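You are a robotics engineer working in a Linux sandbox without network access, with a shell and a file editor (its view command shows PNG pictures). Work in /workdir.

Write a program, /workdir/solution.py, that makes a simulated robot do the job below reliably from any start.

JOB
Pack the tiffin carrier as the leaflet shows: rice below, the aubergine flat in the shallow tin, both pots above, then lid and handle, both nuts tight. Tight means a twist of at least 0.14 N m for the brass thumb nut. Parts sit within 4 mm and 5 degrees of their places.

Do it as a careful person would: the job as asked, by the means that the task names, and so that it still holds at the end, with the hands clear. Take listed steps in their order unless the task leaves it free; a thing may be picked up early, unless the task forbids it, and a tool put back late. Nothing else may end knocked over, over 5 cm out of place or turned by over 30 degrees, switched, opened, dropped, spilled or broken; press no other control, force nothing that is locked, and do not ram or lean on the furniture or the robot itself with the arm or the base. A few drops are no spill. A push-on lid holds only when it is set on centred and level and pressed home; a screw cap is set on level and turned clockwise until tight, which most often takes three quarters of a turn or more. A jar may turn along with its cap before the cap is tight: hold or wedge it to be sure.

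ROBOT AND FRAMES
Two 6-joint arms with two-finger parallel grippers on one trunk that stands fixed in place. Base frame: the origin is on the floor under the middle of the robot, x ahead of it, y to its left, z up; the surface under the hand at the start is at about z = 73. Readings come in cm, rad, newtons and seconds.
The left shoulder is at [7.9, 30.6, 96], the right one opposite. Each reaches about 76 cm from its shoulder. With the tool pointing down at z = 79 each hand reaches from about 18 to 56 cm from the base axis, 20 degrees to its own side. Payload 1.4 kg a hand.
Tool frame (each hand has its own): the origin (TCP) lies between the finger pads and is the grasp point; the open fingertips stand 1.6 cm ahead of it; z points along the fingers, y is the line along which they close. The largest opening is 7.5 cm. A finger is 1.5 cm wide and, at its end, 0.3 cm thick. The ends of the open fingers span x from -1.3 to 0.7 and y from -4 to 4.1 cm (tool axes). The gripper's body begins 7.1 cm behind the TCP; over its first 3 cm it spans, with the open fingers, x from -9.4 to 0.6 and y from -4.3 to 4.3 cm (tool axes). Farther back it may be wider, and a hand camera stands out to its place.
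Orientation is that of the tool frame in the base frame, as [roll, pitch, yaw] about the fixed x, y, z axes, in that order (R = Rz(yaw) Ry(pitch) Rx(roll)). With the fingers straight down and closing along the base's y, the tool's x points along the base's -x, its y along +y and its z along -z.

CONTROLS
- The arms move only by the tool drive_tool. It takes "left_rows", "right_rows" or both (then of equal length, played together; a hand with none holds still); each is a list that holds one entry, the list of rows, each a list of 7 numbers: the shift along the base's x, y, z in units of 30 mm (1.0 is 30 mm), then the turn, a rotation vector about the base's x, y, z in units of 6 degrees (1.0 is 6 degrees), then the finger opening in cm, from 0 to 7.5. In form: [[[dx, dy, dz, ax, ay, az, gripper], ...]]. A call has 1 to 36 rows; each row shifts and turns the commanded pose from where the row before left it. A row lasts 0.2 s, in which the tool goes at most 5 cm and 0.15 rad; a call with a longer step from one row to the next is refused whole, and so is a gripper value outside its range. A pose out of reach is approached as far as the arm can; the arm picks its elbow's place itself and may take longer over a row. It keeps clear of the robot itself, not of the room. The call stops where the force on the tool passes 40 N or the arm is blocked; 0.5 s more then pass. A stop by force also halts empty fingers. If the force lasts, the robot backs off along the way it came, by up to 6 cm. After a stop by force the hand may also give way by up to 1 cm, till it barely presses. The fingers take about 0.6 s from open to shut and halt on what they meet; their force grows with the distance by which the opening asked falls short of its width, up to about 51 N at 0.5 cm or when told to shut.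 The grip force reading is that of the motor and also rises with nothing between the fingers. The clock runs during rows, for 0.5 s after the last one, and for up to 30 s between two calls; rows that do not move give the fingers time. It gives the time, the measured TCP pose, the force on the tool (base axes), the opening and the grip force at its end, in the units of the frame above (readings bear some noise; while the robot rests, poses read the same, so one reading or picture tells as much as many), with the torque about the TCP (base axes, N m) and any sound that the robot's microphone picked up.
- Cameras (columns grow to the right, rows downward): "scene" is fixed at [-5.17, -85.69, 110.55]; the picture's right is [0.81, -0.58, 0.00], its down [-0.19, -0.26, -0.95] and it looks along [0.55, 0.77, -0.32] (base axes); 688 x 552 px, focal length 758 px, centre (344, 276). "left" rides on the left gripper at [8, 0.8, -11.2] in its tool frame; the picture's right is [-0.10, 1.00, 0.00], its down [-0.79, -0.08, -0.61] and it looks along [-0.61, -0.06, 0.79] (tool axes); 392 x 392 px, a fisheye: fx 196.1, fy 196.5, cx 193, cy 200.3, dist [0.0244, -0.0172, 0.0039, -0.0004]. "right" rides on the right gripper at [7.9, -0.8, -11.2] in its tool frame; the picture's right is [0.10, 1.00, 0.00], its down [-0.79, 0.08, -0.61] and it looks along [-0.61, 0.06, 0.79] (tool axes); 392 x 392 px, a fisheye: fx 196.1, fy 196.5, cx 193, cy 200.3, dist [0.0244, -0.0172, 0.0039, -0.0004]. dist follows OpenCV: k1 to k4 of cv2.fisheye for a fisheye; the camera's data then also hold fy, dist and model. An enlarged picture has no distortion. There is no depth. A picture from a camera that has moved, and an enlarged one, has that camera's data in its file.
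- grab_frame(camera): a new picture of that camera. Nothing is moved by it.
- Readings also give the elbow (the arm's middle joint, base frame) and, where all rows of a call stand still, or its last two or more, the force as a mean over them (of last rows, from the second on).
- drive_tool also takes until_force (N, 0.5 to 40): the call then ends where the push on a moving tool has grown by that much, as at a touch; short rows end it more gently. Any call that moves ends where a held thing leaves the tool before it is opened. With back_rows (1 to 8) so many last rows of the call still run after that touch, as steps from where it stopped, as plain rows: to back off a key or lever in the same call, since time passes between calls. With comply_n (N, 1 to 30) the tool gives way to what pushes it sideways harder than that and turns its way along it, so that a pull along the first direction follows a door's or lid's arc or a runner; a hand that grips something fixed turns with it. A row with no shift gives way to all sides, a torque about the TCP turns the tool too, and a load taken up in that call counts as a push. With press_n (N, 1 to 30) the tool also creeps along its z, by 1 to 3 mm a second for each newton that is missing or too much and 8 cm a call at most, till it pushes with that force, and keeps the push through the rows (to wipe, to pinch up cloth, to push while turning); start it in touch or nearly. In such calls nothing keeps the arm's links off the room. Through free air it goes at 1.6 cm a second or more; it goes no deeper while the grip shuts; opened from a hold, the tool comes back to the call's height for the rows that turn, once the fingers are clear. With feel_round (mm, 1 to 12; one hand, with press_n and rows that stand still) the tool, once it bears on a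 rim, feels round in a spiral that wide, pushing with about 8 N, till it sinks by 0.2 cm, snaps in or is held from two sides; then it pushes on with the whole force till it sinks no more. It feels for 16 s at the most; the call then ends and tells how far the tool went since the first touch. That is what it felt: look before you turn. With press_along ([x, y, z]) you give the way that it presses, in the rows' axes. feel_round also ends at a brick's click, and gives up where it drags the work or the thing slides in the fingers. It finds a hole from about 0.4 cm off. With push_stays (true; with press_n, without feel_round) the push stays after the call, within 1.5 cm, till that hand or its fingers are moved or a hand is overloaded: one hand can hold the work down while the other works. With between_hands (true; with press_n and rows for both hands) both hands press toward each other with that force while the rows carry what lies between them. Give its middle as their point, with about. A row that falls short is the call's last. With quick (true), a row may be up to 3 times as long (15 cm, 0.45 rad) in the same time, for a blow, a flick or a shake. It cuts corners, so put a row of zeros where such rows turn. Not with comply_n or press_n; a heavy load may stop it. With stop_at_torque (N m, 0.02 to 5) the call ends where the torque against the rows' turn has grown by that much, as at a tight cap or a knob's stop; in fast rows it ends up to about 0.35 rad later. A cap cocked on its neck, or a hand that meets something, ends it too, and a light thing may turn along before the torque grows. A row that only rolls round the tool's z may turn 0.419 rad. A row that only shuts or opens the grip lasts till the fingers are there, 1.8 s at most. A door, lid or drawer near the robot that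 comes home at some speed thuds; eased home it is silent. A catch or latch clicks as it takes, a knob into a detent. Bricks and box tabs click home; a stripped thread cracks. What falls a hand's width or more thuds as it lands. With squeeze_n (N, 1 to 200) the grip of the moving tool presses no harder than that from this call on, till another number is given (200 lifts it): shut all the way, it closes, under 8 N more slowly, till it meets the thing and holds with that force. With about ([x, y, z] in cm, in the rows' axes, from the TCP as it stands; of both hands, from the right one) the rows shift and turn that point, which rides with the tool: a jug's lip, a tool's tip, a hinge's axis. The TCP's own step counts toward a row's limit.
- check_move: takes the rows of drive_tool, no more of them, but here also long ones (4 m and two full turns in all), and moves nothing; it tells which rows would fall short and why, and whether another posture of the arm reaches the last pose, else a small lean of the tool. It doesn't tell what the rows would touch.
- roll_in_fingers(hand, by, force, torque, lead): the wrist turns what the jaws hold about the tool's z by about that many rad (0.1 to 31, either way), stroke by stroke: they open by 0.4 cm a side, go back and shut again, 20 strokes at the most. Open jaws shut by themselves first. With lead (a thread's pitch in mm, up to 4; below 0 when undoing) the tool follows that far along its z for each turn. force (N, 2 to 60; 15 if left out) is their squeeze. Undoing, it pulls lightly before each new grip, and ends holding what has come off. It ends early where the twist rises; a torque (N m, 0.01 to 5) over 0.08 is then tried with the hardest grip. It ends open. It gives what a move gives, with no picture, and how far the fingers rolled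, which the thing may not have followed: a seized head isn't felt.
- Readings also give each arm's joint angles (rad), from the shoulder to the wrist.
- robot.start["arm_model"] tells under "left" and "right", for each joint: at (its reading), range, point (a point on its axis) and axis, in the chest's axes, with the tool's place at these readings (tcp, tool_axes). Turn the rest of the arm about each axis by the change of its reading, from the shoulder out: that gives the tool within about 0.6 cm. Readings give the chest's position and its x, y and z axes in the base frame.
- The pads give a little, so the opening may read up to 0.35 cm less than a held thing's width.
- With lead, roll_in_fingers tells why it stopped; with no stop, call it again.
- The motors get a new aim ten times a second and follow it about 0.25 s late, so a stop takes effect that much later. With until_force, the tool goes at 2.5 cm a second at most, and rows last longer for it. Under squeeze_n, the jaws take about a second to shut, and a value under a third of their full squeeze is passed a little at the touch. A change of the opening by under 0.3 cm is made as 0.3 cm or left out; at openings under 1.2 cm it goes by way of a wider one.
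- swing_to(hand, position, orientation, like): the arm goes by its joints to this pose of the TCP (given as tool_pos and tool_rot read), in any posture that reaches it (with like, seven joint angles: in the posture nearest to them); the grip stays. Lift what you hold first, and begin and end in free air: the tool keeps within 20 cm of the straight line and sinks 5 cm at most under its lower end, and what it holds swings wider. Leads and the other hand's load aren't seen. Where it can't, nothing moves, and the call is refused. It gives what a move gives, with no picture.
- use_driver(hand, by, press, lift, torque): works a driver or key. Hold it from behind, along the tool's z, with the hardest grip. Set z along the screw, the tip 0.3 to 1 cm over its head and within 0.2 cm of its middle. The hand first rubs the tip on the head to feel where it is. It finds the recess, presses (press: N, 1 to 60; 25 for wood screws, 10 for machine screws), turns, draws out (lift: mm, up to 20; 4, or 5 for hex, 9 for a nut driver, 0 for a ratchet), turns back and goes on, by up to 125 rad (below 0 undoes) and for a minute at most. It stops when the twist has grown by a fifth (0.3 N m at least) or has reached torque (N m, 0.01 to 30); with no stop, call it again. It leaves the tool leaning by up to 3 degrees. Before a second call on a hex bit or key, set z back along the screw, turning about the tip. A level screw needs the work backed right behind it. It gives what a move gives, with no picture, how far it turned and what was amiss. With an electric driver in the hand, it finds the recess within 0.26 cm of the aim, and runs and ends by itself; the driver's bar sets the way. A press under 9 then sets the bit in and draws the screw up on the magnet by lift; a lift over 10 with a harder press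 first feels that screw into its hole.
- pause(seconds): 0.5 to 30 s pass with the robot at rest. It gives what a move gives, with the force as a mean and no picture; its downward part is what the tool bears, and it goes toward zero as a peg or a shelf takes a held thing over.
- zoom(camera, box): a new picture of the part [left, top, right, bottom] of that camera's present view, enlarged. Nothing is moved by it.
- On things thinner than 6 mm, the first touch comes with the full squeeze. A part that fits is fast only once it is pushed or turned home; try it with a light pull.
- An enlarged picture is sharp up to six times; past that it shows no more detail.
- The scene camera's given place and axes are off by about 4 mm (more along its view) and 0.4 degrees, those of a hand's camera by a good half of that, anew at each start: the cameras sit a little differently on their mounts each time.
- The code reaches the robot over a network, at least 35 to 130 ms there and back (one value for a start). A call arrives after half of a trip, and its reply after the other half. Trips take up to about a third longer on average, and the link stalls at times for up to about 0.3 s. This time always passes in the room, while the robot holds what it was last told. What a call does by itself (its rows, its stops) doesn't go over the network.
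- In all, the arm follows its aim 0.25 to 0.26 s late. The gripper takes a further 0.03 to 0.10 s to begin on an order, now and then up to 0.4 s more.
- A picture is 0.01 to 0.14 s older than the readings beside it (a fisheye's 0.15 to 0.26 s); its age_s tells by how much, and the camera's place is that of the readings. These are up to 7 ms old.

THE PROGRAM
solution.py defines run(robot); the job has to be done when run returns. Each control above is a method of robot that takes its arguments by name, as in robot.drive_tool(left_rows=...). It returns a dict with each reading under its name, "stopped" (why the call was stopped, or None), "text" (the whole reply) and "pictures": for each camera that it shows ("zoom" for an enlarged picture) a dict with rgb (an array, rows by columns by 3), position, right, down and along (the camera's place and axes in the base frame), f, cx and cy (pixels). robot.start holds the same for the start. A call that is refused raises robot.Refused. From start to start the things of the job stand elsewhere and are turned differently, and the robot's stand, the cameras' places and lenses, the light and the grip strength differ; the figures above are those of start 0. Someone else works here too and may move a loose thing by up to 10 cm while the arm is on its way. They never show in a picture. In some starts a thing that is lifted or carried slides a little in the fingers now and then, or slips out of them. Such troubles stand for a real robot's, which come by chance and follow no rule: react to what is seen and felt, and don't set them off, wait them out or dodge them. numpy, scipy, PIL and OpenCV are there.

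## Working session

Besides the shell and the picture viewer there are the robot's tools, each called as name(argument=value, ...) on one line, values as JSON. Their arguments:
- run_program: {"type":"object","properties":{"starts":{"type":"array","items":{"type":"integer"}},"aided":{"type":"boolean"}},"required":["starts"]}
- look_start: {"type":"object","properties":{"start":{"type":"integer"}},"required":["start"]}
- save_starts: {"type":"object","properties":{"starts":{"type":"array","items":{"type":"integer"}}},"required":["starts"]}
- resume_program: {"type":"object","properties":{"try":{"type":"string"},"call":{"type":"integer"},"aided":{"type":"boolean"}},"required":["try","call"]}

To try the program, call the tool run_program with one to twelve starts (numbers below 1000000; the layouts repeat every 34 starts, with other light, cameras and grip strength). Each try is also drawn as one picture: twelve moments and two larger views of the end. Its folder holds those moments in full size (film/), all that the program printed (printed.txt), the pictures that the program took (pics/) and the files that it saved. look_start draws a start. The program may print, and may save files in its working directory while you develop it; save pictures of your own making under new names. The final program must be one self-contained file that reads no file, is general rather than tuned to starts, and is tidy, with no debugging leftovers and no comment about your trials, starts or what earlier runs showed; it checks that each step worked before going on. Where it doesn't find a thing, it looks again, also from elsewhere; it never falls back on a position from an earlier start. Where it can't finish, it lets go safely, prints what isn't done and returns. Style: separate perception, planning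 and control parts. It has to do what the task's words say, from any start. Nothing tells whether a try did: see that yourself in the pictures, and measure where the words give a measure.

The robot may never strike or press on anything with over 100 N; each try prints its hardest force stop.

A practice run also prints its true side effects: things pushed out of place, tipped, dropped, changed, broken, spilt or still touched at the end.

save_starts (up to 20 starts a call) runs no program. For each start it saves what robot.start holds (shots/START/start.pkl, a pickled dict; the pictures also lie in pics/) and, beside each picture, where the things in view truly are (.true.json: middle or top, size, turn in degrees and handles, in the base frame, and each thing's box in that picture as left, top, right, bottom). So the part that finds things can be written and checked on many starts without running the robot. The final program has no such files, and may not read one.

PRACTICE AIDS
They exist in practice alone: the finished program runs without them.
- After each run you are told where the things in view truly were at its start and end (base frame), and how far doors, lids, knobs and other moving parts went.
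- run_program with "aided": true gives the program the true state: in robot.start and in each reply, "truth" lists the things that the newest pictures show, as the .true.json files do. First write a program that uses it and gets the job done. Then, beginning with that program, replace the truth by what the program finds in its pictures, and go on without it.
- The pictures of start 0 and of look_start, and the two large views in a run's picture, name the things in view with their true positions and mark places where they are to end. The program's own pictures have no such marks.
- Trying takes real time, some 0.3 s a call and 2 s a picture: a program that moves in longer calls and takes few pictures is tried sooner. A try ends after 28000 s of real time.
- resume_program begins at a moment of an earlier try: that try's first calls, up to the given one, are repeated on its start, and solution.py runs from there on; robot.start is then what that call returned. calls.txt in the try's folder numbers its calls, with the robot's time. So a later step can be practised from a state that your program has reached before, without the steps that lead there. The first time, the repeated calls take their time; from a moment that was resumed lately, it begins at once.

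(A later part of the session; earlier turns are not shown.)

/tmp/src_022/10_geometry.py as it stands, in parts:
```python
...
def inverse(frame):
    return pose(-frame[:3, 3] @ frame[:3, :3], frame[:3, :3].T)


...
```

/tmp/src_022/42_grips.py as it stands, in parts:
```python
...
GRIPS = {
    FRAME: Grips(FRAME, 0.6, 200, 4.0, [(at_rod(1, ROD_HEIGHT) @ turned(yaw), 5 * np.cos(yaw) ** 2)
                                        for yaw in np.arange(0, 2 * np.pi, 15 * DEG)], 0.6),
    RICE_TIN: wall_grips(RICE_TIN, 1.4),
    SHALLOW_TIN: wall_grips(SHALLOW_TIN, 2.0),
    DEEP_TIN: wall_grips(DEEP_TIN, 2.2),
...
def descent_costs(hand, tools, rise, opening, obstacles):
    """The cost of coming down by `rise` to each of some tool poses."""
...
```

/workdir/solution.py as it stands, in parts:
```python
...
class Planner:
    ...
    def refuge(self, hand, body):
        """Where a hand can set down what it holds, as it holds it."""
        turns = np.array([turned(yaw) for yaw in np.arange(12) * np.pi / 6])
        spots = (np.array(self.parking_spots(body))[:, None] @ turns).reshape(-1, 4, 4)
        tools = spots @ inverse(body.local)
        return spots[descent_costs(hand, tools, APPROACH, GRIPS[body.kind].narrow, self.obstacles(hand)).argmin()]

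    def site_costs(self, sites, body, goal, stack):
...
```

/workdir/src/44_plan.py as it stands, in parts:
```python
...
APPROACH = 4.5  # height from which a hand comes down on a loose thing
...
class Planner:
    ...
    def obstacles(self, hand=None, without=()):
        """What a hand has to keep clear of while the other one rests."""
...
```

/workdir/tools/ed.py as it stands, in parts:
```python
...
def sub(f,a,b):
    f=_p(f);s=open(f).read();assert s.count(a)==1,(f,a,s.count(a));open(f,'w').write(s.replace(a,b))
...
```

```bash
cd /workdir && cat src/52_handling.py
```

```text
# =============================================================================
# Control: finding, picking up and setting down
# =============================================================================

SEARCH_SPOTS = [(0, 27), (0, -27), (0, 0), (-14, 42), (14, 42), (-14, -42), (14, -42),
                (-14, 14), (-14, -14), (14, 14), (14, -14)]  # in the board's frame


class Handler:
    """The two arms at work on the things of the estimate."""

    def __init__(self, robot):
        self.estimate = Estimate()
        arms = [Arm(robot, self.estimate, side) for side in SIDES]
        self.arms = {arm.hand: arm for arm in arms}
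        self.carrier = self.estimate.add('frame', FRAME)
        self.carrier_seen = True
        self.planner = Planner(self.estimate, self.carrier)

    def other(self, arm):
        return next(other for other in self.arms.values() if other is not arm)

    def nearest(self, point):
        return min(self.arms.values(), key=lambda arm: np.linalg.norm(arm.hand.linkage.base - point))

    def travel(self, arm, target):
        path = self.planner.route(arm.hand, target)
        if path is None:
            raise Setback('there is no clear way')
        arm.follow(path, CAREFUL if self.estimate.load(arm.hand) else FAST, rest=3)

    def rest(self, arm):
        distance, angle = gap(arm.hand.pose, self.planner.rests[arm.hand])
        if distance > 3 or angle > 0.15:
            self.travel(arm, self.planner.rests[arm.hand])
            arm.grip(OPEN)
            self.look(arm)

    def reach(self, arm, target):
        """Brings one hand to a pose, with the other one out of the way."""
        self.rest(self.other(arm))
        self.travel(arm, target)

    def on_carrier(self, body):
        return body is not self.carrier and apart(body.pose, self.carrier.pose) < (9 if body.pose[2, 3] > 80 else 5)

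    def lies_about(self, body):
        return body.parent is None and body.shape not in FIXED and not (body.loaded or self.on_carrier(body))

    def look(self, arm):
        """Follows all that a hand sees; what has gone from its place is sought in the same picture."""
        fits = arm.eye.look()
        self.seek(arm, [body for body, fit in fits.items()
                        if fit.share > 0.8 and not fit.good and self.lies_about(body)])
        return fits

    @staticmethod
    def seek(arm, bodies):
        """Searches a hand's last picture for some things. Gives those not found, which keep their places."""
        for body in bodies:
            body.known = False
        if bodies:
            arm.eye.discover()
        unseen = [body for body in bodies if not body.known]
        for body in unseen:
            body.known = True
        return unseen

    def get_bearings(self):
        """Each hand looks at the whole board, which tells it how its readings err."""
        for arm in self.arms.values():
            start = arm.hand.pose
            arm.follow([raised(start, 100 - start[2, 3]), self.planner.rests[arm.hand]], FAST)
        for arm in self.arms.values():
            sign = SIDES[arm.side]
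            for target in (hand_pose((32, 10 * sign, 100), 0, 0.15), hand_pose((40, 16 * sign, 99), -1.3 * sign, 0.1),
                           self.planner.rests[arm.hand]):
                self.travel(arm, target)
                arm.eye.look()
                arm.eye.calibrate()
                if not self.estimate.board.known:
                    arm.eye.find_board()
                else:
                    arm.eye.find_platter()
        if not self.estimate.board.known:
            raise Setback('the board was not found')
        return True

    def search(self, bodies, near=None):
        """Looks round, from one place after another, until some things are found."""
        targets = carry(self.estimate.board.pose, np.pad(SEARCH_SPOTS, ((0, 0), (0, 1)), constant_values=2))
        if near is not None:
            near = np.r_[near[:2], self.estimate.floor([near]) + 1]
            targets = sorted([near, *targets], key=lambda target: np.linalg.norm(target - near))
        for rank in range(3):
            for target in targets:
                if not all(body.known for body in bodies):
                    self.look_out(target, rank)
            lost = {body.name for body in bodies if not body.known}
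            if not lost:
                return
            if rank == 0:  # one thing may have been taken for another
                bodies = [*bodies, *filter(self.lies_about, self.estimate.things)]
                for body in bodies:
                    body.known = False
        raise Failure(f'not found: {", ".join(lost)}')

    def look_out(self, target, rank):
        """Searches round a point from the best place for that, or from one further down the list."""
        arm = self.nearest(target)
        for lookout in self.planner.lookouts(arm.hand, target)[rank:rank + 1]:
            with contextlib.suppress(Setback):
                self.reach(arm, lookout)
                arm.grip(OPEN)
                self.look(arm)
                arm.eye.discover()

    def confirm(self, arm, body):
        """Measures a loose thing afresh from close by."""
        self.estimate.loosen(body, body.shape.spread(0.3, 0.03, 0.2, 2, body.pose))
        overview = self.look(arm).get(body)
        if overview and overview.share < 0.3:
            return
        if not arm.eye.examine(body).good and not (overview and overview.good):
            body.known = False
            raise Setback(f'the {body.name} is not where it was')

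    def pick(self, body, move, lift=2.5):
        if not np.isfinite(move.cost):
            body.known = False  # it may have been misjudged
            raise Setback(f'no grip suits the {body.name}')
        arm, grip, grips = self.arms[move.hand], move.grip, GRIPS[body.kind]
        expected = body.pose @ grip
        body.failed_grips.append((arm.hand, expected))  # until it has held
        arm.grip(self.planner.opening(arm.hand, body, expected))
        self.reach(arm, backed(expected, APPROACH))
        for height in (APPROACH, grips.depth + 0.8):
            arm.settle(backed(body.pose @ grip, height), 0.5)
            self.confirm(arm, body)
            distance, angle = gap(expected, body.pose @ grip)
            if distance > 1.5 or angle > 0.2:
                body.failed_grips.pop()
                raise Setback(f'the {body.name} has moved')
        arm.settle(backed(body.pose @ grip, grips.depth + 0.5), 0.15)
        arm.approach(body.pose @ grip, SLOW)
        body.touched = True
        blocked = arm.miss(body.pose @ grip, TCP)[0][2] < -1.0
        if blocked or all(arm.settle(body.pose @ grip, tolerance, tries=2) > 0.35 for tolerance in (0.08, 0.25)):
            raise Setback(f'the fingers did not get round the {body.name}')
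        arm.grip(0.0, grips.squeeze)
        if not self.holds(arm, body):
            raise Setback(f'the fingers missed the {body.name}')
        body.failed_grips.pop()
        self.estimate.hand_over(body, arm.hand)
        self.estimate.loosen(body, body.shape.spread(0.15, 0.1, 1 if body.shape is NUT else 3, 3)
                             + pivoting(body, min(tilt_of(body.pose) / DEG / 3, 10)) * (body.shape is NUT))
        arm.follow([backed(arm.hand.pose, lift)], SLOW)

    @staticmethod
    def holds(arm, body):
        width = GRIPS[body.kind].width
        return max(width - 0.55, 0.12) < arm.hand.opening < width + 0.45

    def observe(self, arm, body):
        """Measures a thing against the carrier with both hands' cameras; tells whether they saw it."""
        carrier, loose = self.carrier, body.parent is not self.carrier
        self.estimate.loosen(body, loose * body.shape.spread(0.06, 0.06, 0.3 if body.shape is NUT else 0.7, 0.7))
        self.estimate.loosen(carrier, spread_of(0.08, 0.005, 0.02, 0.4))
        near = body is not carrier and apart(body.pose, carrier.pose) < 12
        fits, seen = [fit for other, fit in arm.eye.look().items() if other is carrier], False
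        for eye, margin in [(arm.eye, 2.0), (self.other(arm).eye, 3.0)][:1 + near]:
            view = eye.close_up(body.centre, body.shape.extent + margin)
            fits += [eye.track(view, part) for part in self.estimate.things
                     if carrier in (part, part.parent) and part is not body]
            seen |= eye.track(view, body, DOUBTS if loose and (body.shape is BAR or not seen) else ()).good
        self.carrier_seen = not near or any(fit.good and fit.at_rods > 0.25 for fit in fits)
        return seen

    def release(self, arm, body, rise):
        """Lets go of a thing that stands, lifts the hand clear and looks at the result."""
        self.estimate.hand_over(body, None)
        arm.grip(self.planner.opening(arm.hand, body, arm.hand.pose))
        arm.follow(backed(arm.hand.pose, np.linspace(0, rise, 6)), CAREFUL, rest=3)

    def set_down(self, arm, body, spot):
        """Stands a held thing on the board."""
        self.reach(arm, raised(spot, 2.0) @ inverse(body.local))
        self.observe(arm, body)
        arm.settle(raised(spot, 0.8) @ inverse(body.local), 0.25, body.local[:3, 3])
        arm.approach(raised(spot, -0.2) @ inverse(body.local), SLOW / 2, body.local[:3, 3])
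        self.release(arm, body, APPROACH)
        if tilt_of(spot) > 5 * DEG:
            body.known = False
        else:
            self.estimate.put(body, levelled(body.pose, spot[2, 3]), body.shape.spread(0.5, 0.02, 0.05, 3))
            self.confirm(arm, body)

    def shift(self, body, move):
        """Takes a loose thing to another spot on the board."""
        self.pick(body, move)
        self.set_down(self.arms[move.hand], body, move.goal)

    def unload(self, arm, body):
        """Stands a held thing on the board, unless it has slipped out or is caught on the rods."""
        if not self.holds(arm, body):
            self.estimate.hand_over(body, None)
            body.known = False
            return
        self.observe(arm, body)
        at_rods = body.shape in HOLES and self.on_carrier(body)
        try:
            self.set_down(arm, body, self.planner.refuge(arm.hand, body))
        except Stopped:
            if not (at_rods and body.parent and self.holds(arm, body)):
                raise
            self.release(arm, body, 3)
            body.known = self.carrier.known = False

    def recover(self):
        """After a setback: checks on the frame, sets down what is still held and frees the fingers."""
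        carrier, lost = self.carrier, not self.carrier_seen
        jostled = carrier.loaded and any(apart(hand.pose, carrier.pose) < 10 for hand in self.arms)
        for arm in self.arms.values():
            if (lost or jostled) and not self.estimate.load(arm.hand):
                arm.eye.snap()
                lost &= bool(self.seek(arm, [carrier]))
        for arm in self.arms.values():
            if body := self.estimate.load(arm.hand):
                self.unload(arm, body)
            if arm.opening == 0:
                arm.grip(min(arm.hand.opening + 1.4, OPEN))
                arm.follow([backed(arm.hand.pose, 3)], SLOW)
        carrier.known &= not lost
        self.carrier_seen = True
```

```bash
cd /workdir && sed -n 215,240p src/44_plan.py; cat src/34_eye.py | sed -n 1,200p
```

```text
        It is left at a slant from which it rights itself, or else where there is room to tip it further.
        """
        tilt, moves = tilt_of(body.pose), []
        spots = [spot @ turned(yaw) for spot in self.parking_spots(body) for yaw in np.arange(12) * np.pi / 6]
        slants = (tilt - np.radians([73, 0])).clip(0) if tilt > TOPPLED else (12 * DEG, 24 * DEG)
        for (extra, slant), hand in itertools.product(zip((0, 4 * DETOUR), slants), self.estimate.hands):
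            tipped, taking = pose(rotation=rot(EX * slant)), self.pick_costs(hand, body)
            tipped = raised(tipped, -carry(tipped, body.shape.skin())[:, 2].min())
            if spots and taking.min() + extra < cheapest(moves).cost:
                moves += self.setting_down(hand, body, spots @ tipped, taking + extra)
        return cheapest(moves)

    def refuge(self, hand, body):
        """Where a hand can set down what it holds: level if that can be done, or else as it hangs."""
        lowest = min(carry(body.pose, body.shape.skin())[:, 2].min(), carry(hand.pose, FINGER[0][0] * EZ)[2] - 0.4)
        stances = np.eye(4), pose(EZ * (body.pose[2, 3] - lowest), body.pose[:3, :3])
        spots = np.array([[spot @ turned(yaw) @ stance for stance in stances]
                          for spot in self.parking_spots(body) for yaw in np.arange(12) * np.pi / 6])
        costs = descent_costs(hand, spots @ inverse(body.local), APPROACH, GRIPS[body.kind].narrow, self.obstacles(hand))
        return spots.reshape(-1, 4, 4)[(costs + (0, BRUSH)).argmin()]

    def site_costs(self, sites, body, goal, stack):
        """For each site of the frame: the cost of packing a part, and how much the frame is in its way."""
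        grips, frame, rise = GRIPS[body.kind], self.carrier.pose, OVER_RODS - goal[2, 3]
        packing, taken = np.full(len(sites), 50.0), []
        for hand in self.estimate.hands:
# =============================================================================
# Perception: finding and following the things with a hand's camera
# =============================================================================

CELL = 0.3  # cm per cell of a view from above
DOUBTS = (0.35, 1.0)
PROMISING = {CHUTNEY_POT: 0.85, BAR: 0.52}  # merit of a sighting that is worth a closer look
HANDICAPS = {ROUND: 0.15, NUT: 0.25}


def from_above(view, camera, layers, xs, ys, height):
    """A picture's layers laid on a level plane, and which cells the picture shows."""
    grid = np.dstack([*np.meshgrid(xs, ys), np.full((len(ys), len(xs)), height)])
    pixels, shown = view.project(carry(inverse(camera), grid))
    return sample(layers, pixels), shown


def gathered(layer, points, weights):
    """For each cell, the weighted mean of a layer at some points around it."""
    cells = np.round(points[:, :2] / CELL).astype(int)
    half = abs(cells).max()
    kernel = np.zeros((2 * half + 1, 2 * half + 1), np.float32)
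    np.add.at(kernel, (half + cells[:, 1], half + cells[:, 0]), weights / len(points))
    return cv2.filter2D(layer, -1, kernel, borderType=cv2.BORDER_CONSTANT)


def sightings(view, camera, shape, floor, xs, ys, stance=np.eye(4)):
    """Places where a picture seems to show a shape, upright or in some other stance, as (score, pose)."""
    face, level = carry(stance, shape.face), carry(stance, shape.face[0] * EZ)[2]
    layers = np.dstack([view.paint(shape.paint), view.tones(None)])
    layers, shown = from_above(view, camera, layers, xs, ys, floor + level)
    strength, facing = gradients(np.ascontiguousarray(layers[..., 1:]))
    strength = shown * ramp(strength, FAINT_EDGE, 2 * CLEAR_EDGE)
    cosine, sine, paint = strength * np.cos(2 * facing), strength * np.sin(2 * facing), shown * layers[..., 0]
    points, tangents, _ = shape.outline(1000 * stance[2, :3])
    points, tangents = carry(stance, points), tangents @ stance[:3, :3].T
    keep = (abs(points[:, 2] - level) < 0.5) & (abs(tangents[:, 2]) < 0.5)
    across = np.arctan2(tangents[keep, 0], -tangents[keep, 1])
    yaws = np.arange(0, 360 if tilt_of(stance) else 180, 5) * DEG if shape.symmetry else [0.0]
    scores = []
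    for yaw in yaws:
        turn = rot(EZ * yaw).T
        scores.append(gathered(cosine, points[keep] @ turn, np.cos(2 * (across + yaw)))
                      + gathered(sine, points[keep] @ turn, np.sin(2 * (across + yaw)))
                      + (0.5 if shape.paint in COLOURED else 0.2) * gathered(paint, face @ turn, 1.0))
    best, found = np.max(scores, axis=0), []
    for _ in range(8):
        row, column = np.unravel_index(best.argmax(), best.shape)
        if best[row, column] > 0.42:
            yaw = yaws[np.argmax([score[row, column] for score in scores])]
            found.append((best[row, column], upright(xs[column], ys[row], floor, yaw) @ stance))
        cv2.circle(best, (int(column), int(row)), int(max(shape.radius, 2.2) / CELL), 0, -1)
    return found


def face_poses(view, shape, pixel):
    """The two poses in the camera's frame in which a shape's round top covers the patch of its paint at a pixel."""
    patches = cv2.findContours((view.paint(shape.paint) > 0.6).astype(np.uint8),
                               cv2.RETR_EXTERNAL, cv2.CHAIN_APPROX_NONE)[0]
    patches = [cv2.convexHull(patch) for patch in patches if len(patch) > 60]
    patch = max(patches, key=lambda patch: cv2.pointPolygonTest(patch, pixel.tolist(), True), default=None)
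    if patch is None or cv2.contourArea(patch) < 100:
        return []
    moments = cv2.moments(patch)
    middle = (np.array([moments['m10'], moments['m01']]) / moments['m00'] - view.centre) / view.focal
    size = np.array([[moments['mu20'], moments['mu11']], [moments['mu11'], moments['mu02']]]) / moments['m00']
    offset = np.c_[np.eye(2), -middle] * view.focal[:, None]
    # The rays through the patch's border form a cone, which two families of planes cut in circles.
    (low, mid, high), axes = np.linalg.eigh(offset.T @ np.linalg.inv(4 * size) @ offset - np.outer(EZ, EZ))
    ahead = axes[:, 0] * np.sign(axes[2, 0]) * np.sqrt((mid - low) / (high - low))
    across = axes[:, 2] * np.sqrt((high - mid) / (high - low))
    scale = (shape.solids[0].bore or shape.solids[0].radius) / np.sqrt(-low * high)
    return [pose(scale * (high * ahead + end * low * across), tipping(-ahead - end * across)) @ pose(-EZ * shape.height)
            for end in ENDS]


def pivoting(body, angle):
    """The covariance of the pose of a held thing that has turned between the pads by about so many degrees."""
    pinch, roll = adjoint(inverse(body.local) @ pose(0.7 * EZ))[:, 4], np.r_[BAR_GRIP * EY, EX]
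    return (angle * DEG) ** 2 * (np.outer(pinch, pinch) + 3 * np.outer(roll, roll) * (body.shape is BAR))


def slippage(body, way):
    """The covariance of the pose of a thing that has slid or tipped by about some way."""
    shape, angle = body.shape, way / np.hypot(body.shape.radius, 2) / DEG
    if isinstance(body.parent, Hand):
        slide = way / 2 if shape is BAR else way
        return shape.spread(slide, slide, angle, angle) + pivoting(body, 1.5 * angle)
    if shape is BAR and tilt_of(body.pose) > TOPPLED:
        return shape.spread(way, way / 5, angle / 5, angle, body.pose)
    return shape.spread(way, way, angle, angle)


class Eye:
    """The camera of one hand. All that it sees goes into the estimate."""

    def __init__(self, robot, estimate, hand):
        self.robot, self.estimate, self.hand = robot, estimate, hand
        self.gains = np.ones(3)
        self.view = View(robot.start['pictures'][hand.side])
        hand.mount = inverse(hand.reading) @ self.view.reading
        self.camera = estimate.add('camera')
        estimate.put(self.camera, hand.mount, spread_of(0.2, 0.45, 0.3, 0.3), hand)

    def develop(self, picture):
        view = View(picture, self.gains)
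        self.estimate.hand_moved(self.hand, view.reading @ inverse(self.hand.mount))
        return view

    def snap(self):
        side = self.hand.side
        self.view = self.develop(self.robot.grab_frame(camera=side)['pictures'][side])
        return self.view

    def close_up(self, centre, radius):
        """An enlarged picture of the ball about a point."""
        towards = carry(inverse(self.camera.pose), centre)
        rim = unit(carry(pose(towards, tipping(towards)), ring(radius, 0, 16)))
        wanted = rim[:, :2] / rim[:, 2:].clip(0.5)
        low, high = wanted.min(0), wanted.max(0)
        pixel, half = self.view.project(np.r_[(low + high) / 2, 1])[0], 30.0
        # The enlarged picture is flat, and spans the corners of the box that is asked for.
        for _ in range(12):
            corners = self.view.rays(pixel + half * np.array(list(itertools.product(ENDS, ENDS))))
            corners = corners[:, :2] / corners[:, 2:].clip(0.2)
            scale = half / np.ptp(corners, axis=0).max()
            pixel = pixel + scale * (low + high - corners.min(0) - corners.max(0)) / 2
            half = max(33.0, (half + scale * (high - low).max()) / 2)
        half = min(half, self.view.size.min() / 2)
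        pixel = pixel.clip(half, self.view.size - half)
        area = np.r_[pixel - half, pixel + half].round().astype(int).tolist()
        return self.develop(self.robot.zoom(camera=self.hand.side, box=area)['pictures']['zoom'])

    def fit(self, view, shape, place, spread, item=None):
        return Fit(view, shape, inverse(self.camera.pose) @ place, spread,
                   self.estimate.screens(self.camera, shape, place, item))

    def track(self, view, item, doubts=()):
        """Fits a thing or the hand where it is expected, and takes in a good fit.

        `doubts` are distances by which it may have slid or tipped; one is believed if it fits far better.
        """
        spread, moved = self.estimate.spread(item, self.camera), None
        fit = self.fit(view, item.shape, item.pose, spread, item)
        for doubt in doubts:
            if fit.share > 0.3 and not (fit.good and fit.quality > 0.8):
                extra = slippage(item, doubt)
                wider = self.fit(view, item.shape, item.pose, spread + extra, item)
                if wider.good and wider.quality > 0.5 and wider.merit > fit.merit + 0.05 + 3 * item.shape.roughness:
                    fit, moved = wider, extra
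        if moved is not None:
            self.estimate.loosen(item, moved)
        if fit.good:
            self.estimate.absorb(self.camera, item, fit)
        return fit

    def look(self):
        """Takes a picture and follows what is large enough in it; gives the fits by thing."""
        view = self.snap()
        sizes = {body: body.shape.extent / np.linalg.norm(body.centre - self.camera.pose[:3, 3])
                 for body in self.estimate.things}
        return {body: self.track(view, body) for body in sorted(sizes, key=sizes.get, reverse=True)
                if sizes[body] > 0.07}

    def examine(self, body):
        view = self.close_up(body.centre, body.shape.extent + 2)
        if body.shape is NUT and body.touched:  # from afar, it hardly shows which way up it has fallen
            flipped, spread = body.pose @ pose(EZ * NUT.height, rot(EX * np.pi)), NUT.spread(0.35, 0.3, 4, 0)
            same, other = (self.fit(view, NUT, place, spread, body) for place in (body.pose, flipped))
            if other.convincing and other.merit > same.merit + 0.14:
                self.estimate.put(body, flipped, spread)
        return self.track(view, body, DOUBTS)

    def find_board(self):
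        """Places the board on the green of the last picture."""
        xs, ys = np.arange(0.0, 100), np.arange(-80.0, 80)
        green, shown = from_above(self.view, self.camera.pose, self.view.paint('board'), xs, ys, BOARD_Z)
        cover = cv2.boxFilter(shown * (green - 0.3), -1, (2 * BOARD_HALF).astype(int).tolist())
        row, column = np.unravel_index(cover.argmax(), cover.shape)
        board = self.estimate.board
        self.estimate.put(board, upright(xs[column], ys[row], TABLE_Z), spread_of(2.5, 0.02, 0.02, 3))
        board.known = self.track(self.view, board).good

    def find_platter(self):
        platter = self.estimate.platter
        for _, place in [] if platter.known else self.leads(PLATTER)[:1]:
            fit = self.fit(self.view, PLATTER, place, PLATTER.spread(0.4, 0.6, 2, 3))
            if fit.convincing and fit.quality > 0.75 and fit.share > 0.45:
                self.estimate.put(platter, place, PLATTER.spread(2, 0.02, 0.05, 5))
                self.estimate.absorb(self.camera, platter, fit)
                for body in self.estimate.things:
                    if body.shape not in FIXED and PLATTER.distance(carry(inverse(place), body.pose[:3, 3])) < 1.5:
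                        body.known = False

    def calibrate(self):
        """Learns the camera's colour cast from the board and its mount from the fingers."""
        green = self.view.smooth[self.view.paint('green') > 0.5]
        if len(green) > 2000:
            self.gains *= BOARD_COLOUR / np.median(green / green[:, 1:2], axis=0)
        self.track(self.view, self.hand)
```

```bash
cd /workdir/tools && cat _c.py && cat > _e.py <<'EOF'
from ed import *
sub('44_plan', """        costs = descent_costs(hand, spots @ inverse(body.local), APPROACH, GRIPS[body.kind].narrow, self.obstacles(hand))
""", """        tools = spots @ inverse(body.local)
        costs = descent_costs(hand, tools, APPROACH, GRIPS[body.kind].narrow, self.obstacles(hand))
""")
EOF
python3 _e.py; cd /workdir; tools/build.sh final; cd tools; (GO=1 timeout 500 python3 dry.py $(seq 0 16) > /tmp/d0.txt 2>&1 &) ; (GO=1 timeout 500 python3 dry.py $(seq 17 33) > /tmp/d1.txt 2>&1 &); cat ../src/60_job.py
```

```text
from replay import *
import contextlib
idx=[int(x) for x in sys.argv[1].split(',')]
for a in sys.argv[2:]:
  run,st=map(int,a.split(':'));lines=open(f'/workdir/runs/{run:03d}_start{st}/log.txt').read().split('\n')
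  for i in idx:
    call=None
    for q in lines:
        if 'STEP' in q:c=int(re.match(r'\[c(\d+)',q)[1]);ok='STEP pack' in q
        if 'INSERT '+LEAFLET[i][0] in q and ok:call=c;break
    if call is None:continue
    o=io.StringIO()
    with contextlib.redirect_stdout(o):
        try:replay(run,st,call,i)
        except Exception as e:print(repr(e))
    out=[]
    for q in o.getvalue().split('\n'):
        if g:=re.search(r'rel \[(.*?)\] ax\[(.*?)\].*TRUE \[(.*?)\] t(\S+)',q):
            e,ax,T=[np.array(g[k].split(),float) for k in(1,2,3)];out.append(f'{T[2]:.1f}{e[2]-T[2]:+.1f} t{np.hypot(*ax):.0f}/{g[4]} e{np.hypot(*(e-T)[:2]):.1f}')
    print(a,i,' | '.join(out[2:7]),flush=True)
2517 solution.py
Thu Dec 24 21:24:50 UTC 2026
# =============================================================================
# The job
# =============================================================================

ATTEMPTS = 8
PATIENCE = 3000.0  # s after which nothing is tried again
ASKEW = 24 * DEG  # a thing that has turned this far in the fingers is taken anew
STROKES, STROKE_SQUEEZE = 36, 20
OVER_NUT = 2.0  # height at which the fingers pass clear of a nut
STROKE_SPEED, LAST_STEP = 0.25, 0.05  # rad a row
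TIGHT, TORQUE_DOUBT = 0.14, 0.08  # N m


class Packer(Handler):
    """Goes through the leaflet's steps and checks each."""

    def __init__(self, robot):
        super().__init__(robot)
        self.loose = [self.estimate.add(name, shape) for name, shape, _ in LEAFLET]
        self.packed = []
        self.site = None
        self.facing = np.eye(4)  # the frame looks the same both ways round

    def persist(self, step, *arguments):
        """Repeats a step until it reports that it is done."""
        setback = None
        for _ in range(ATTEMPTS):
            try:
                if setback:
                    self.recover()
                if step(*arguments):
                    return
            except Setback as error:
                setback = error
                if max(arm.time for arm in self.arms.values()) > PATIENCE:
                    break
                print(f'Trying again: {setback}')
        raise Failure(setback or 'it took too many moves')

    def in_carrier(self, body):
        return inverse(self.carrier.pose) @ body.pose

    def set_up(self):
        """Brings the frame to where both hands can work above its rods, unless it is there."""
        self.search([self.carrier], self.carrier.centre)
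        if self.site is not None and apart(self.site, self.carrier.pose) < 3:
            return
        site, in_way = self.planner.site(zip(self.loose, (goal for _, _, goal in LEAFLET[len(self.packed):])))
        self.planner.watch(site)
        if not np.allclose(abs(inverse(site) @ self.carrier.pose), np.eye(4), atol=0.01):
            for body in in_way:
                self.persist(self.clear_away, body, site)
            self.persist(self.move_frame, site)
        self.site = self.carrier.pose
        if not self.packed:
            self.facing = turned(0 if site[:3, 0] @ self.site[:3, 0] > 0 else np.pi)

    def clear_away(self, body, site):
        self.search([body], body.centre)
        self.shift(body, self.planner.parking(body, None, site))
        return True

    def move_frame(self, site):
        frame, planner = self.carrier, self.planner
        self.search([frame], frame.centre)
        self.shift(frame, cheapest(planner.setting_down(hand, frame, [site], planner.pick_costs(hand, frame))[0]
                                   for hand in self.arms))
        return True

    def pack(self, shape, goal):
        """Puts a thing of some shape into its place, or brings it a move nearer to that."""
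        bodies = [body for body in self.loose if body.shape is shape]
        for body in bodies:
            self.search([body], body.centre)
        self.set_up()
        for body in bodies:
            if tilt_of(body.pose) > TOPPLED:
                self.shift(body, self.planner.righting(body))
                return False
        goal = self.planner.roomiest(shape, self.facing @ goal)
        askew = [body for body in bodies if self.on_carrier(body)]
        plan = self.planner.reseating if askew else self.planner.packing
        moves = {body: cheapest(plan(hand, body, goal) for hand in self.arms) for body in askew or bodies}
        body = min(moves, key=lambda body: moves[body].cost)
        move = moves[body]
        parking = self.planner.parking(body, goal) if move.cost > DETOUR + 2 else NO_MOVE
        if min(move.cost, parking.cost) > BRUSH and tilt_of(body.pose) > 5 * DEG:
            parking = cheapest([parking, self.planner.righting(body)])
        if parking.cost + DETOUR < move.cost:
            self.shift(body, parking)
            return False
        self.pick(body, move, 0.8 if askew else 2.5)
        self.insert(self.arms[move.hand], body, move.goal)
        if shape is NUT:
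            self.estimate.put(body, goal.copy(), NUT.spread(0.02, 0.1, 0.1, 0), self.carrier)
        elif shape is BAR:
            self.estimate.hand_over(body, self.carrier)
        else:
            self.estimate.merge(body, self.carrier, levelled(self.in_carrier(body), goal[2, 3]))
        self.loose.remove(body)
        self.packed.append(body)
        return True

    def aim(self, body, goal, height):
        """The tool's pose with a held thing so high above its place, and the point of the tool that counts."""
        return (self.carrier.pose @ raised(goal, height) @ inverse(body.local),
                carry(body.local, np.mean(HOLES.get(body.shape, [TCP]), axis=0)))

    def line_up(self, arm, body, goal, height, tolerance):
        cramped = body.shape in HOLES and not self.planner.admits(arm.hand, self.aim(body, goal, 0)[0])
        if cramped or tilt_of(body.pose) > ASKEW:
            raise Setback(f'the {body.name} hangs askew in the fingers')
        target, centre = self.aim(body, goal, height)
        arm.settle(target, tolerance, centre, ROD_X if body.shape.symmetry else 0)

    def lower(self, arm, body, goal, height, speed):
        target, centre = self.aim(body, goal, height)
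        arm.approach(target, speed, centre)

    def hover(self, arm, body, goal, entry):
        """Lines a held thing up just above the height at which it first meets the carrier."""
        for height, tolerance in ((1.2, 0.15), (0.5, 0.08)):
            self.line_up(arm, body, goal, entry + height, tolerance)
            if not (self.observe(arm, body) and self.carrier_seen):
                raise Setback(f'the {body.name} is not to be seen above the frame')
        self.line_up(arm, body, goal, entry + 0.3, 0.1 if body.shape is NUT else 0.05)

    def threaded(self, body):
        x, y, z = carry(self.in_carrier(body), HOLES[body.shape]).T
        return z.max() < ROD_HEIGHT - 0.55 and np.hypot(abs(x) - ROD_X, y).max() < 0.6 and tilt_of(body.pose) < ASKEW

    def went_on(self, arm, body, shove=0.15):
        """Measures a held part afresh after a push at the rods; tells whether it is on them."""
        slide = body.shape.spread(0.15, 0.15, 3, 1) * (body.shape not in (BAR, NUT))
        self.estimate.loosen(body, slide + pivoting(body, 12 if body.shape is NUT else 4))
        self.estimate.loosen(self.carrier, spread_of(shove, 0.005, 0.02, 7 * shove))
        return self.observe(arm, body) and self.threaded(body)

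    def thread(self, arm, body, goal):
        """Gets a part's holes over the tips of the rods."""
        entry = ROD_HEIGHT - goal[2, 3] - HOLES[body.shape][0, 2]
        for _ in range(4):
            self.hover(arm, body, goal, entry)
            if body.shape is NUT:
                arm.press()
            else:
                self.lower(arm, body, goal, entry - 1.2, SLOW / 2)
            if self.went_on(arm, body):
                return
            if body.shape is NUT and tilt_of(body.pose) < ASKEW / 2:
                arm.press(feel_round=5)
                if self.went_on(arm, body, 0.7):
                    return
            arm.lift(2.5)
            self.estimate.loosen(body, pivoting(body, 4))
            self.observe(arm, body)
        raise Setback(f'the {body.name} does not go over the rods')

    def insert(self, arm, body, goal):
        """Brings a held part into its place, lets go and checks how it sits."""
        rise = OVER_RODS - goal[2, 3]
        from_afar = apart(self.in_carrier(body), goal) > 1.5
        if from_afar:
            self.reach(arm, self.aim(body, goal, rise)[0])
        self.observe(arm, body)
        if not self.carrier_seen:
            raise Setback('the frame is not where it was')
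        if from_afar:
            self.line_up(arm, body, goal, rise - 0.3, 0.3)
        if body.shape not in HOLES:
            self.hover(arm, body, goal, self.carrier.shape.face[0, 2] - goal[2, 3])
        elif not self.threaded(body):
            self.thread(arm, body, goal)
        if self.in_carrier(body)[2, 3] > goal[2, 3] + 2:
            self.lower(arm, body, goal, 0.9, 1.5 * SLOW)
            self.observe(arm, body)
        if body.shape is not NUT:
            self.line_up(arm, body, goal, 0.5, 0.1)
            self.lower(arm, body, goal, -0.15, SLOW / 2)
        if body.shape is BAR and not self.went_on(arm, body):
            raise Setback('the handle rests on a rod')
        self.release(arm, body, max(rise, 3))
        self.estimate.loosen(self.carrier, spread_of(0.2, 0.005, 0.02, 1))
        self.estimate.loosen(body, body.shape.spread(0.2, 0.2, 2, 1))
        body.known = self.observe(arm, body)
        if not (body.known and self.sits(body, goal)):
            raise Setback(f'the {body.name} does not sit right')

    def sits(self, body, goal):
        place = self.in_carrier(body)
        if body.shape is NUT:
            return self.threaded(body)
        return (apart(place, goal) < (0.7 if body.shape is ROUND else 0.38)
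                and -0.7 < place[2, 3] - goal[2, 3] < 0.35 and tilt_of(place) < (7 if body.shape is ROUND else 4) * DEG)

    def screw_down(self, nut):
        """Runs a nut down its rod, stroke by stroke, and tightens it."""
        self.search([self.carrier], self.carrier.centre)
        move, grips = cheapest(self.planner.stroke(hand, nut) for hand in self.arms), GRIPS[NUT]
        if not np.isfinite(move.cost):
            raise Setback('the nut is out of reach')
        arm, idling, home, tight = self.arms[move.hand], [0.08], False, False
        arm.grip(grips.narrow)
        self.reach(arm, raised(nut.pose @ move.grip, 2.5))
        self.check_nut(arm, nut)
        for _ in range(STROKES):
            self.pinch_nut(arm, nut, move.grip, 200 if home else STROKE_SQUEEZE)
            start, stroke = heading(arm.hand, arm.hand.pose), arm.turning(nut.pose, move.goal, STROKE_SPEED)
            if home:
                free, tight = False, self.tighten(arm, nut, move.goal, np.median(idling))
            else:
                free = not arm.swivel(stroke, stop_at_torque=0.12)
                idling += [arm.torque] * free
            home, angle = not (home or free), start - heading(arm.hand, arm.hand.pose)
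            nut.local[2, 3] = max(nut.local[2, 3] - PITCH * angle / (2 * np.pi), ROD_HEIGHT - NUT_HOME)
            if not self.holds(arm, nut):
                raise Setback('the fingers slid off the nut')
            arm.grip(grips.narrow)
            # Low down, the open fingers would catch the handle on their way back.
            arm.follow([raised(arm.hand.pose, OVER_NUT)], CAREFUL, rest=3 * tight)
            self.estimate.loosen(self.carrier, spread_of(0.2, 0.005, 0.02, 1.5) * (1 if free else 9))
            self.estimate.loosen(nut, NUT.spread(0, 0.3 if tight else 0.03, 0, 0))
            if tight:
                break
            arm.swivel(-stroke[::-1] if free else arm.turning(arm.hand.pose @ inverse(move.grip), -angle, STROKE_SPEED))
            fits = arm.eye.look()
            if not all(body in fits and fits[body].good for body in (nut, self.carrier)):
                self.check_nut(arm, nut)
        self.check_nut(arm, nut)
        if not tight or nut.local[2, 3] > ROD_HEIGHT - NUT_HOME + 0.35:
            raise Setback('the nut is not tight')
        return True

    def check_nut(self, arm, nut):
        if not (self.observe(arm, nut) and self.carrier_seen):
            self.carrier_seen = False
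            raise Setback('the nut is not where it was')

    def pinch_nut(self, arm, nut, grip, squeeze):
        for height, tolerance in ((OVER_NUT, 0.3), (0, 0.15)):
            if arm.settle(raised(nut.pose @ grip, height), tolerance, carry(inverse(grip), EZ), 0, 4) > 0.5:
                raise Setback('the fingers did not get round the nut')
        arm.grip(0.0, squeeze)
        if not self.holds(arm, nut):
            raise Setback('the fingers missed the nut')

    def tighten(self, arm, nut, angle, idling):
        """Turns a nut on in small steps; tells whether it resisted enough before it took the carrier along."""
        yaw, torques = yaw_of(self.carrier.pose), [0.0]
        for _ in range(min(int(angle / LAST_STEP), 16)):
            if arm.swivel(arm.turning(nut.pose, LAST_STEP, LAST_STEP)):
                break
            torques.append(arm.torque - idling)
            if min(torques[-2:]) > TIGHT and np.mean(torques[-2:]) > TIGHT + TORQUE_DOUBT:
                return True
            if len(torques) % 4 == 0:
                self.estimate.loosen(self.carrier, spread_of(0.5, 0.005, 0.02, 4))
                arm.eye.look()
                if wrap(yaw - yaw_of(self.carrier.pose)) > 5 * DEG:
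                    return np.mean(torques[-2:]) > TIGHT
        return False

    def stand_clear(self):
        for arm in self.arms.values():
            self.rest(arm)
        return True

    def give_up(self):
        """Sets down what is held, as far as that can be done, and takes the hands away."""
        with contextlib.suppress(Failure):
            self.persist(lambda: self.recover() or self.stand_clear())


def run(robot):
    packer = Packer(robot)
    to_do = [name for name, _, _ in LEAFLET]
    try:
        packer.persist(packer.get_bearings)
        packer.search([packer.carrier, *packer.loose])
        for _, shape, goal in LEAFLET:
            packer.persist(packer.pack, shape, goal)
            if shape is NUT:
                packer.persist(packer.screw_down, packer.packed[-1])
            to_do.pop(0)
        packer.persist(packer.stand_clear)
        print('The carrier is packed, and both nuts are tight.')
    except (Failure, robot.Refused) as failure:
        packer.give_up()
        print(f'Gave up ({failure}). Not done: {", ".join(to_do) or "taking the hands away"}.')
```

```bash
cd /workdir/tools && sleep 200; tail -n 40 /tmp/d0.txt /tmp/d1.txt | cut -c1-160
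```

```text
==> /tmp/d0.txt <==
0 site (37, -9, -60) [] fram:r11/0.0 > rice:l22/1.8 shal:l22/1.7 aube:l11/4.0 aube:l44/6.1 aube:l33/4.6 deep:r11/1.5 dal :r0/2.2 chut:r0/2.5 lid:r11/1.4 hand:r0
| 770s 379c 267p 
1 site (39, -11, 120) ['lid'] lid:r11/0.0 > fram:l33/0.0 > rice:l33/2.7 shal:l33/2.2 aube:l44/5.7 aube:l11/0.0 > aube:r44/7.6 aube:l44/33.5 deep:r22/2.6 dal :r3
| 836s 406c 279p 
2 site (32, -9, 150) ['lid'] lid:r0/0.0 > fram:r22/0.0 > rice:l22/2.1 shal:l22/1.7 aube:l-11/4.1 aube:l11/3.7 aube:l22/3.8 deep:r11/1.7 dal :r0/3.0 chut:r0/2.1 
| 818s 396c 274p 
3 site (34, -6, 150) ['lid', 'nut'] lid:r11/0.0 > nut:r11/0.0 > fram:l11/0.0 > rice:l22/1.8 shal:l11/1.7 aube:l-11/3.2 aube:l11/3.6 aube:l22/3.8 deep:r22/2.1 da
| 837s 410c 279p 
4 site (35, 3, -120) ['handle'] hand:r11/0.0 > fram:l22/0.0 > rice:l11/1.9 shal:l11/1.5 aube:l0/3.4 aube:l0/3.5 aube:l22/3.2 deep:r22/1.5 dal :r33/3.0 chut:r11/
| 802s 391c 273p 
5 site (34, 6, -120) ['handle'] hand:l0/0.0 > fram:l22/0.0 > rice:l11/1.8 shal:l11/1.7 aube:l0/3.0 aube:l0/4.2 aube:l33/3.7 deep:r22/1.5 dal :r33/2.9 chut:r11/2
| 825s 401c 276p 
6 site (39, 0, -90) ['handle'] hand:r11/0.0 > fram:l33/0.0 > rice:l22/2.0 shal:l11/1.5 aube:l11/3.6 aube:l44/6.0 aube:l22/3.6 deep:r22/1.9 dal :r44/3.8 chut:r11
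| 811s 393c 273p 
7 site (34, -7, 150) ['lid'] lid:r11/0.0 > fram:l33/0.0 > rice:l22/1.9 shal:l11/1.7 aube:l-11/3.7 aube:l11/3.6 aube:l22/3.7 deep:r11/1.9 dal :r33/3.1 chut:r0/2.
| 802s 389c 272p 
8 site (32, -6, 150) ['lid'] lid:r0/0.0 > fram:l22/0.0 > rice:l22/1.8 shal:l11/1.6 aube:l-11/3.6 aube:l11/3.5 aube:l44/4.5 deep:r0/1.8 dal :r33/3.2 chut:r0/2.1 
| 842s 409c 279p 
9 site (31, -6, 150) ['handle'] hand:r0/0.0 > fram:r11/0.0 > rice:l22/2.4 shal:l11/1.5 aube:l-11/3.5 aube:l11/3.6 aube:l22/3.6 deep:r11/1.5 dal :r33/3.2 chut:r0
| 806s 393c 272p 
10 site (34, 4, -120) ['handle'] hand:l11/0.0 > fram:l22/0.0 > rice:l11/1.9 shal:l11/1.5 aube:l0/3.5 aube:l11/4.0 aube:l22/3.5 deep:r22/1.5 dal :r33/3.3 chut:r1
| 803s 393c 274p 
11 site (34, 6, -120) ['lid', 'handle'] lid:r11/0.0 > hand:l0/0.0 > fram:l22/0.0 > rice:l11/1.9 shal:l11/1.5 aube:l0/3.5 aube:l0/3.5 aube:l22/3.5 deep:r22/1.6 d
| 851s 417c 282p 
12 site (34, 1, -120) [] fram:l22/0.0 > rice:l11/1.9 shal:l11/1.6 aube:l11/3.6 aube:l0/3.9 aube:l22/3.3 deep:r22/1.5 dal :r33/3.0 chut:r11/2.4 lid:r11/1.5 hand:
| 789s 385c 269p 
13 site (32, -6, 150) ['lid'] lid:r0/0.0 > fram:r11/0.0 > rice:l22/2.2 shal:l11/1.5 aube:l-11/3.6 aube:l11/3.6 aube:l-11/6.0 deep:r11/1.6 dal :r33/3.4 chut:r0/2
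| 821s 400c 274p 
14 site (39, 5, -120) [] fram:l11/0.0 > rice:l11/1.9 shal:l11/1.8 aube:l11/3.2 aube:l0/3.6 aube:l-30/0.0 > aube:l22/3.2 deep:r22/1.7 dal :r33/2.9 chut:r-30/0.0 
| 823s 405c 277p 
15 site (33, -4, 150) ['lid'] lid:r11/0.0 > fram:l22/0.0 > rice:l22/1.7 shal:l11/1.5 aube:l-11/3.8 aube:l11/3.9 aube:l22/4.0 deep:r22/2.2 dal :r0/2.6 chut:r0/2.
| 831s 397c 274p 
16 site (32, -4, 150) ['handle'] hand:r0/0.0 > fram:r22/0.0 > rice:l22/2.2 shal:l11/1.5 aube:l-11/3.6 aube:l11/3.7 aube:l22/3.7 deep:r11/1.7 dal :r0/2.3 chut:r0
| 828s 397c 272p 

==> /tmp/d1.txt <==
17 site (32, 1, -120) ['handle'] hand:r0/0.0 > fram:l22/0.0 > rice:l11/1.8 shal:l11/1.5 aube:l11/3.5 aube:l0/3.5 aube:l22/3.2 deep:r11/1.4 dal :r44/4.4 chut:r11
| 817s 392c 273p 
18 site (39, -9, -60) ['handle'] hand:r11/0.0 > fram:r33/0.0 > rice:l33/2.4 shal:l22/1.8 aube:l11/0.0 > aube:r0/3.6 aube:l44/6.0 aube:l33/6.0 deep:r11/1.9 dal :
| 836s 408c 279p 
19 site (32, -6, 150) ['handle'] hand:r0/0.0 > fram:r11/0.0 > rice:l22/2.4 shal:l11/1.6 aube:l-11/3.6 aube:l11/3.5 aube:l-11/5.4 deep:r11/1.5 dal :r33/3.1 chut:
| 828s 394c 272p 
20 site (32, -4, 150) ['handle'] hand:r0/0.0 > fram:r22/0.0 > rice:l22/2.2 shal:l11/1.5 aube:l-11/3.0 aube:l11/3.6 aube:l22/3.4 deep:r11/1.7 dal :r0/2.4 chut:r0
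| 822s 392c 272p 
21 site (34, -7, 150) ['handle'] hand:r0/0.0 > fram:r22/0.0 > rice:l22/2.4 shal:l22/1.6 aube:l-11/3.2 aube:l11/3.0 aube:l22/3.8 deep:r11/1.5 dal :r33/3.3 chut:r
| 810s 393c 272p 
22 site (32, -9, -60) ['handle'] hand:r0/0.0 > fram:r22/0.0 > rice:l22/2.0 shal:l22/1.6 aube:l11/3.7 aube:l-30/0.0 > aube:r11/3.3 aube:l-30/0.0 > aube:r22/3.1 d
| 841s 418c 284p 
23 site (36, 7, -120) [] fram:l11/0.0 > rice:l11/1.9 shal:l11/1.7 aube:l0/3.5 aube:l0/3.5 aube:l22/3.3 deep:r22/1.5 dal :r33/3.0 chut:r11/2.6 lid:r22/1.7 hand:r
| 778s 383c 269p 
24 site (35, -11, -90) ['lid'] lid:r11/0.0 > fram:l33/0.0 > rice:l22/1.8 shal:l22/1.8 aube:l11/4.0 aube:l44/5.9 aube:l33/4.2 deep:r11/1.4 dal :r33/2.9 chut:r0/2
| 801s 394c 274p 
25 site (32, -6, 150) ['handle'] hand:r0/0.0 > fram:r11/0.0 > rice:l22/2.4 shal:l11/1.6 aube:l-11/2.9 aube:l11/3.8 aube:l22/3.8 deep:r11/1.5 dal :r33/3.0 chut:r
| 815s 392c 272p 
26 site (32, -6, 150) [] fram:r11/0.0 > rice:l22/2.4 shal:l11/1.6 aube:l-11/3.3 aube:l11/3.6 aube:l22/3.6 deep:r11/1.5 dal :r33/3.1 chut:r0/2.5 lid:r11/1.5 hand
| 793s 383c 269p 
27 site (34, 6, -120) ['handle'] hand:l0/0.0 > fram:l22/0.0 > rice:l11/1.9 shal:l11/1.6 aube:l0/3.5 aube:l0/3.6 aube:l22/3.6 deep:r22/1.5 dal :r33/2.9 chut:r11/
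| 806s 400c 274p 
28 site (36, 7, 60) [] fram:l11/0.0 > rice:l11/1.9 shal:l11/1.7 aube:l0/4.2 aube:l0/3.8 aube:l11/3.5 deep:r22/1.4 dal :r11/2.8 chut:r33/3.0 lid:l22/1.7 hand:r19
| 800s 389c 271p 
29 site (32, -4, 150) ['handle'] hand:r0/0.0 > fram:r22/0.0 > rice:l22/2.2 shal:l11/1.5 aube:l-11/3.6 aube:l11/3.7 aube:l22/3.4 deep:r11/1.7 dal :r33/3.1 chut:r
| 808s 389c 272p 
30 site (31, -11, -30) ['lid'] lid:r0/0.0 > fram:r22/0.0 > rice:l22/2.0 shal:l22/1.7 aube:l11/4.5 aube:l-30/0.0 > aube:r11/3.4 aube:l-30/0.0 > aube:r22/3.1 deep
| 864s 424c 286p 
31 site (35, -7, 150) ['lid', 'nut'] lid:r11/0.0 > nut:r11/0.0 > fram:l33/0.0 > rice:l22/1.8 shal:l11/1.8 aube:l-11/3.7 aube:l11/3.6 aube:l22/3.8 deep:r22/2.1 d
| 836s 407c 279p 
32 site (34, 4, -120) ['handle'] hand:r11/0.0 > fram:l22/0.0 > rice:l11/1.9 shal:l11/1.5 aube:l11/3.6 aube:l11/4.0 aube:l22/3.2 deep:r22/1.5 dal :r33/3.1 chut:r
| 807s 391c 273p 
33 site (37, 5, -120) [] fram:l11/0.0 > rice:l11/1.9 shal:l11/1.7 aube:l0/3.0 aube:l0/4.1 aube:l22/3.3 deep:r22/1.4 dal :r33/3.0 chut:r11/2.5 lid:r22/1.7 hand:l
| 774s 383c 269p 
```

```bash
cd /workdir/tools && grep -c . /tmp/d0.txt; grep -o -i "trying[^|]*\|gave up.*\|Traceback" /tmp/d0.txt /tmp/d1.txt | head; grep "^1 site" /tmp/d0.txt; cat dry.py | head -40
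rm -rf /tmp/srcB; cp -r ../src /tmp/srcB; sed -i 's/DOUBTS if loose and (body.shape is BAR or not seen) else ()/DOUBTS[:(body.shape is BAR) if seen else 2] if loose else ()/' /tmp/srcB/52_handling.py
(SRC=/tmp/srcB timeout 280 python3 _c.py 9 22:1043 18:62 22:120 > /tmp/cB.txt 2>&1 &); timeout 280 python3 _c.py 9 22:1043 18:62; sleep 5; echo B; cat /tmp/cB.txt
```

```text
34
1 site (39, -11, 120) ['lid'] lid:r11/0.0 > fram:l33/0.0 > rice:l33/2.7 shal:l33/2.2 aube:l44/5.7 aube:l11/0.0 > aube:r44/7.6 aube:l44/33.5 deep:r22/2.6 dal :r33/4.1 chut:r0/2.3 lid:r11/1.4 hand:r11/2.1 nut:r11/1.8 S15/51 S195/6 nut:r0/1.8 S195/6 The carrier is packed, and both nuts are tight.
# logic/planner dry run with ideal perception and an ideal arm
from lib import *
from summ import things
import signal
V=os.environ.get('V')
class Mock:
    class Refused(Exception):pass
    def __init__(s,n):
        s.start=pickle.load(open(f'/workdir/shots/{n}/start.pkl','rb'));s.r=dict(s.start);s.r.pop('pictures');s.t=0;s.p=0;s.c=0
    def drive_tool(s,**k):
        s.c+=1;s.t+=.6
        for side in SIDES:
            if side+'_rows' in k:
                T=read_pose(s.r,side);rows=k[side+'_rows'][0];s.t+=.2*len(rows);assert len(rows)<=36
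                for r in rows:
                    q=3 if k.get('quick') else 1
                    assert np.linalg.norm(r[:3])*3<5*q and np.linalg.norm(r[3:6])*6*DEG<(.419 if abs(unit(r[3:6])@T[:3,2])>.999 else .15*q) and 0<=r[6]<=7.5,r
                    T[:3,3]+=np.array(r[:3])*3;T[:3,:3]=rot(np.radians(r[3:6])*6)@T[:3,:3]
                s.r=dict(s.r);s.r[side+'_tool_pos']=T[:3,3];s.r[side+'_tool_rot']=Rotation.from_matrix(T[:3,:3]).as_euler('xyz');s.r[side+'_grip_width']=max(r[6],s.w);s.r['stopped']=None
                if k.get('press_n'):s.r[side+'_tool_pos']=T[:3,3]-1.2*EZ;s.k=0
                if k.get('stop_at_torque'):s.k+=1;s.r['stopped']='torque' if s.k>12 else None
                s.r[side+'_wrist_torque']=[0,0,.4*(s.k>12)]
        return s.r
    w=k=0
    def roll_in_fingers(s,**k): return dict(s.r,text='tight',stopped=None)
    def pause(s,**k): return s.r
class F: at_rods=1; good=True;share=1;quality=.8;painted=1;merit=1.3;surprise=0;convincing=True
def look(e): m.p+=1;return {b:F for b in e.estimate.things}
def cu(e,*a): m.p+=1
def fb(e):
    pl=[t for t in TR if 'platter' in t['name']][0]['centre'];e.estimate.put(e.estimate.board,upright(pl[0]+3.5,pl[1]-34.2,73),spread_of(0,0,0,0))
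def disc_(e,*a):
    for b in e.estimate.missing:
        t=next((t for t in TR if shape_of(t['name']) is b.shape),None)
        if b.touched: p=levelled(b.pose,e.estimate.floor([b.centre])[0])
        elif t is None:
            print('unseen',b.name,end=' ');p=PK.planner.parking_spots(b)[-1]
        else:
            TR.remove(t);p=true_pose(t)
            if t['tilt']:
22:1043 9 17.5+0.0 t0/0 e0.1 | 15.4+0.1 t20/1 e0.5 | 18.5-0.1 t3/3 e0.3 | 17.5+0.1 t0/0 e0.1 | 17.6+0.0 t1/1 e0.0
18:62 9 17.5+0.0 t2/2 e0.0 | 17.0+0.0 t3/4 e0.1 | 18.6-0.1 t5/4 e0.3 | 18.4+0.1 t1/2 e0.1 | 17.5+0.0 t1/2 e0.1
B
22:1043 9 17.5+0.0 t0/0 e0.1 | 15.4+0.1 t20/1 e0.5 | 18.5-0.1 t3/3 e0.3 | 17.5+0.1 t0/0 e0.1 | 17.6+0.0 t1/1 e0.0
18:62 9 17.5+0.0 t2/2 e0.0 | 17.0+0.0 t3/4 e0.1 | 18.6-0.1 t5/4 e0.3 | 18.4+0.1 t1/2 e0.1 | 17.5+0.0 t1/2 e0.1
```

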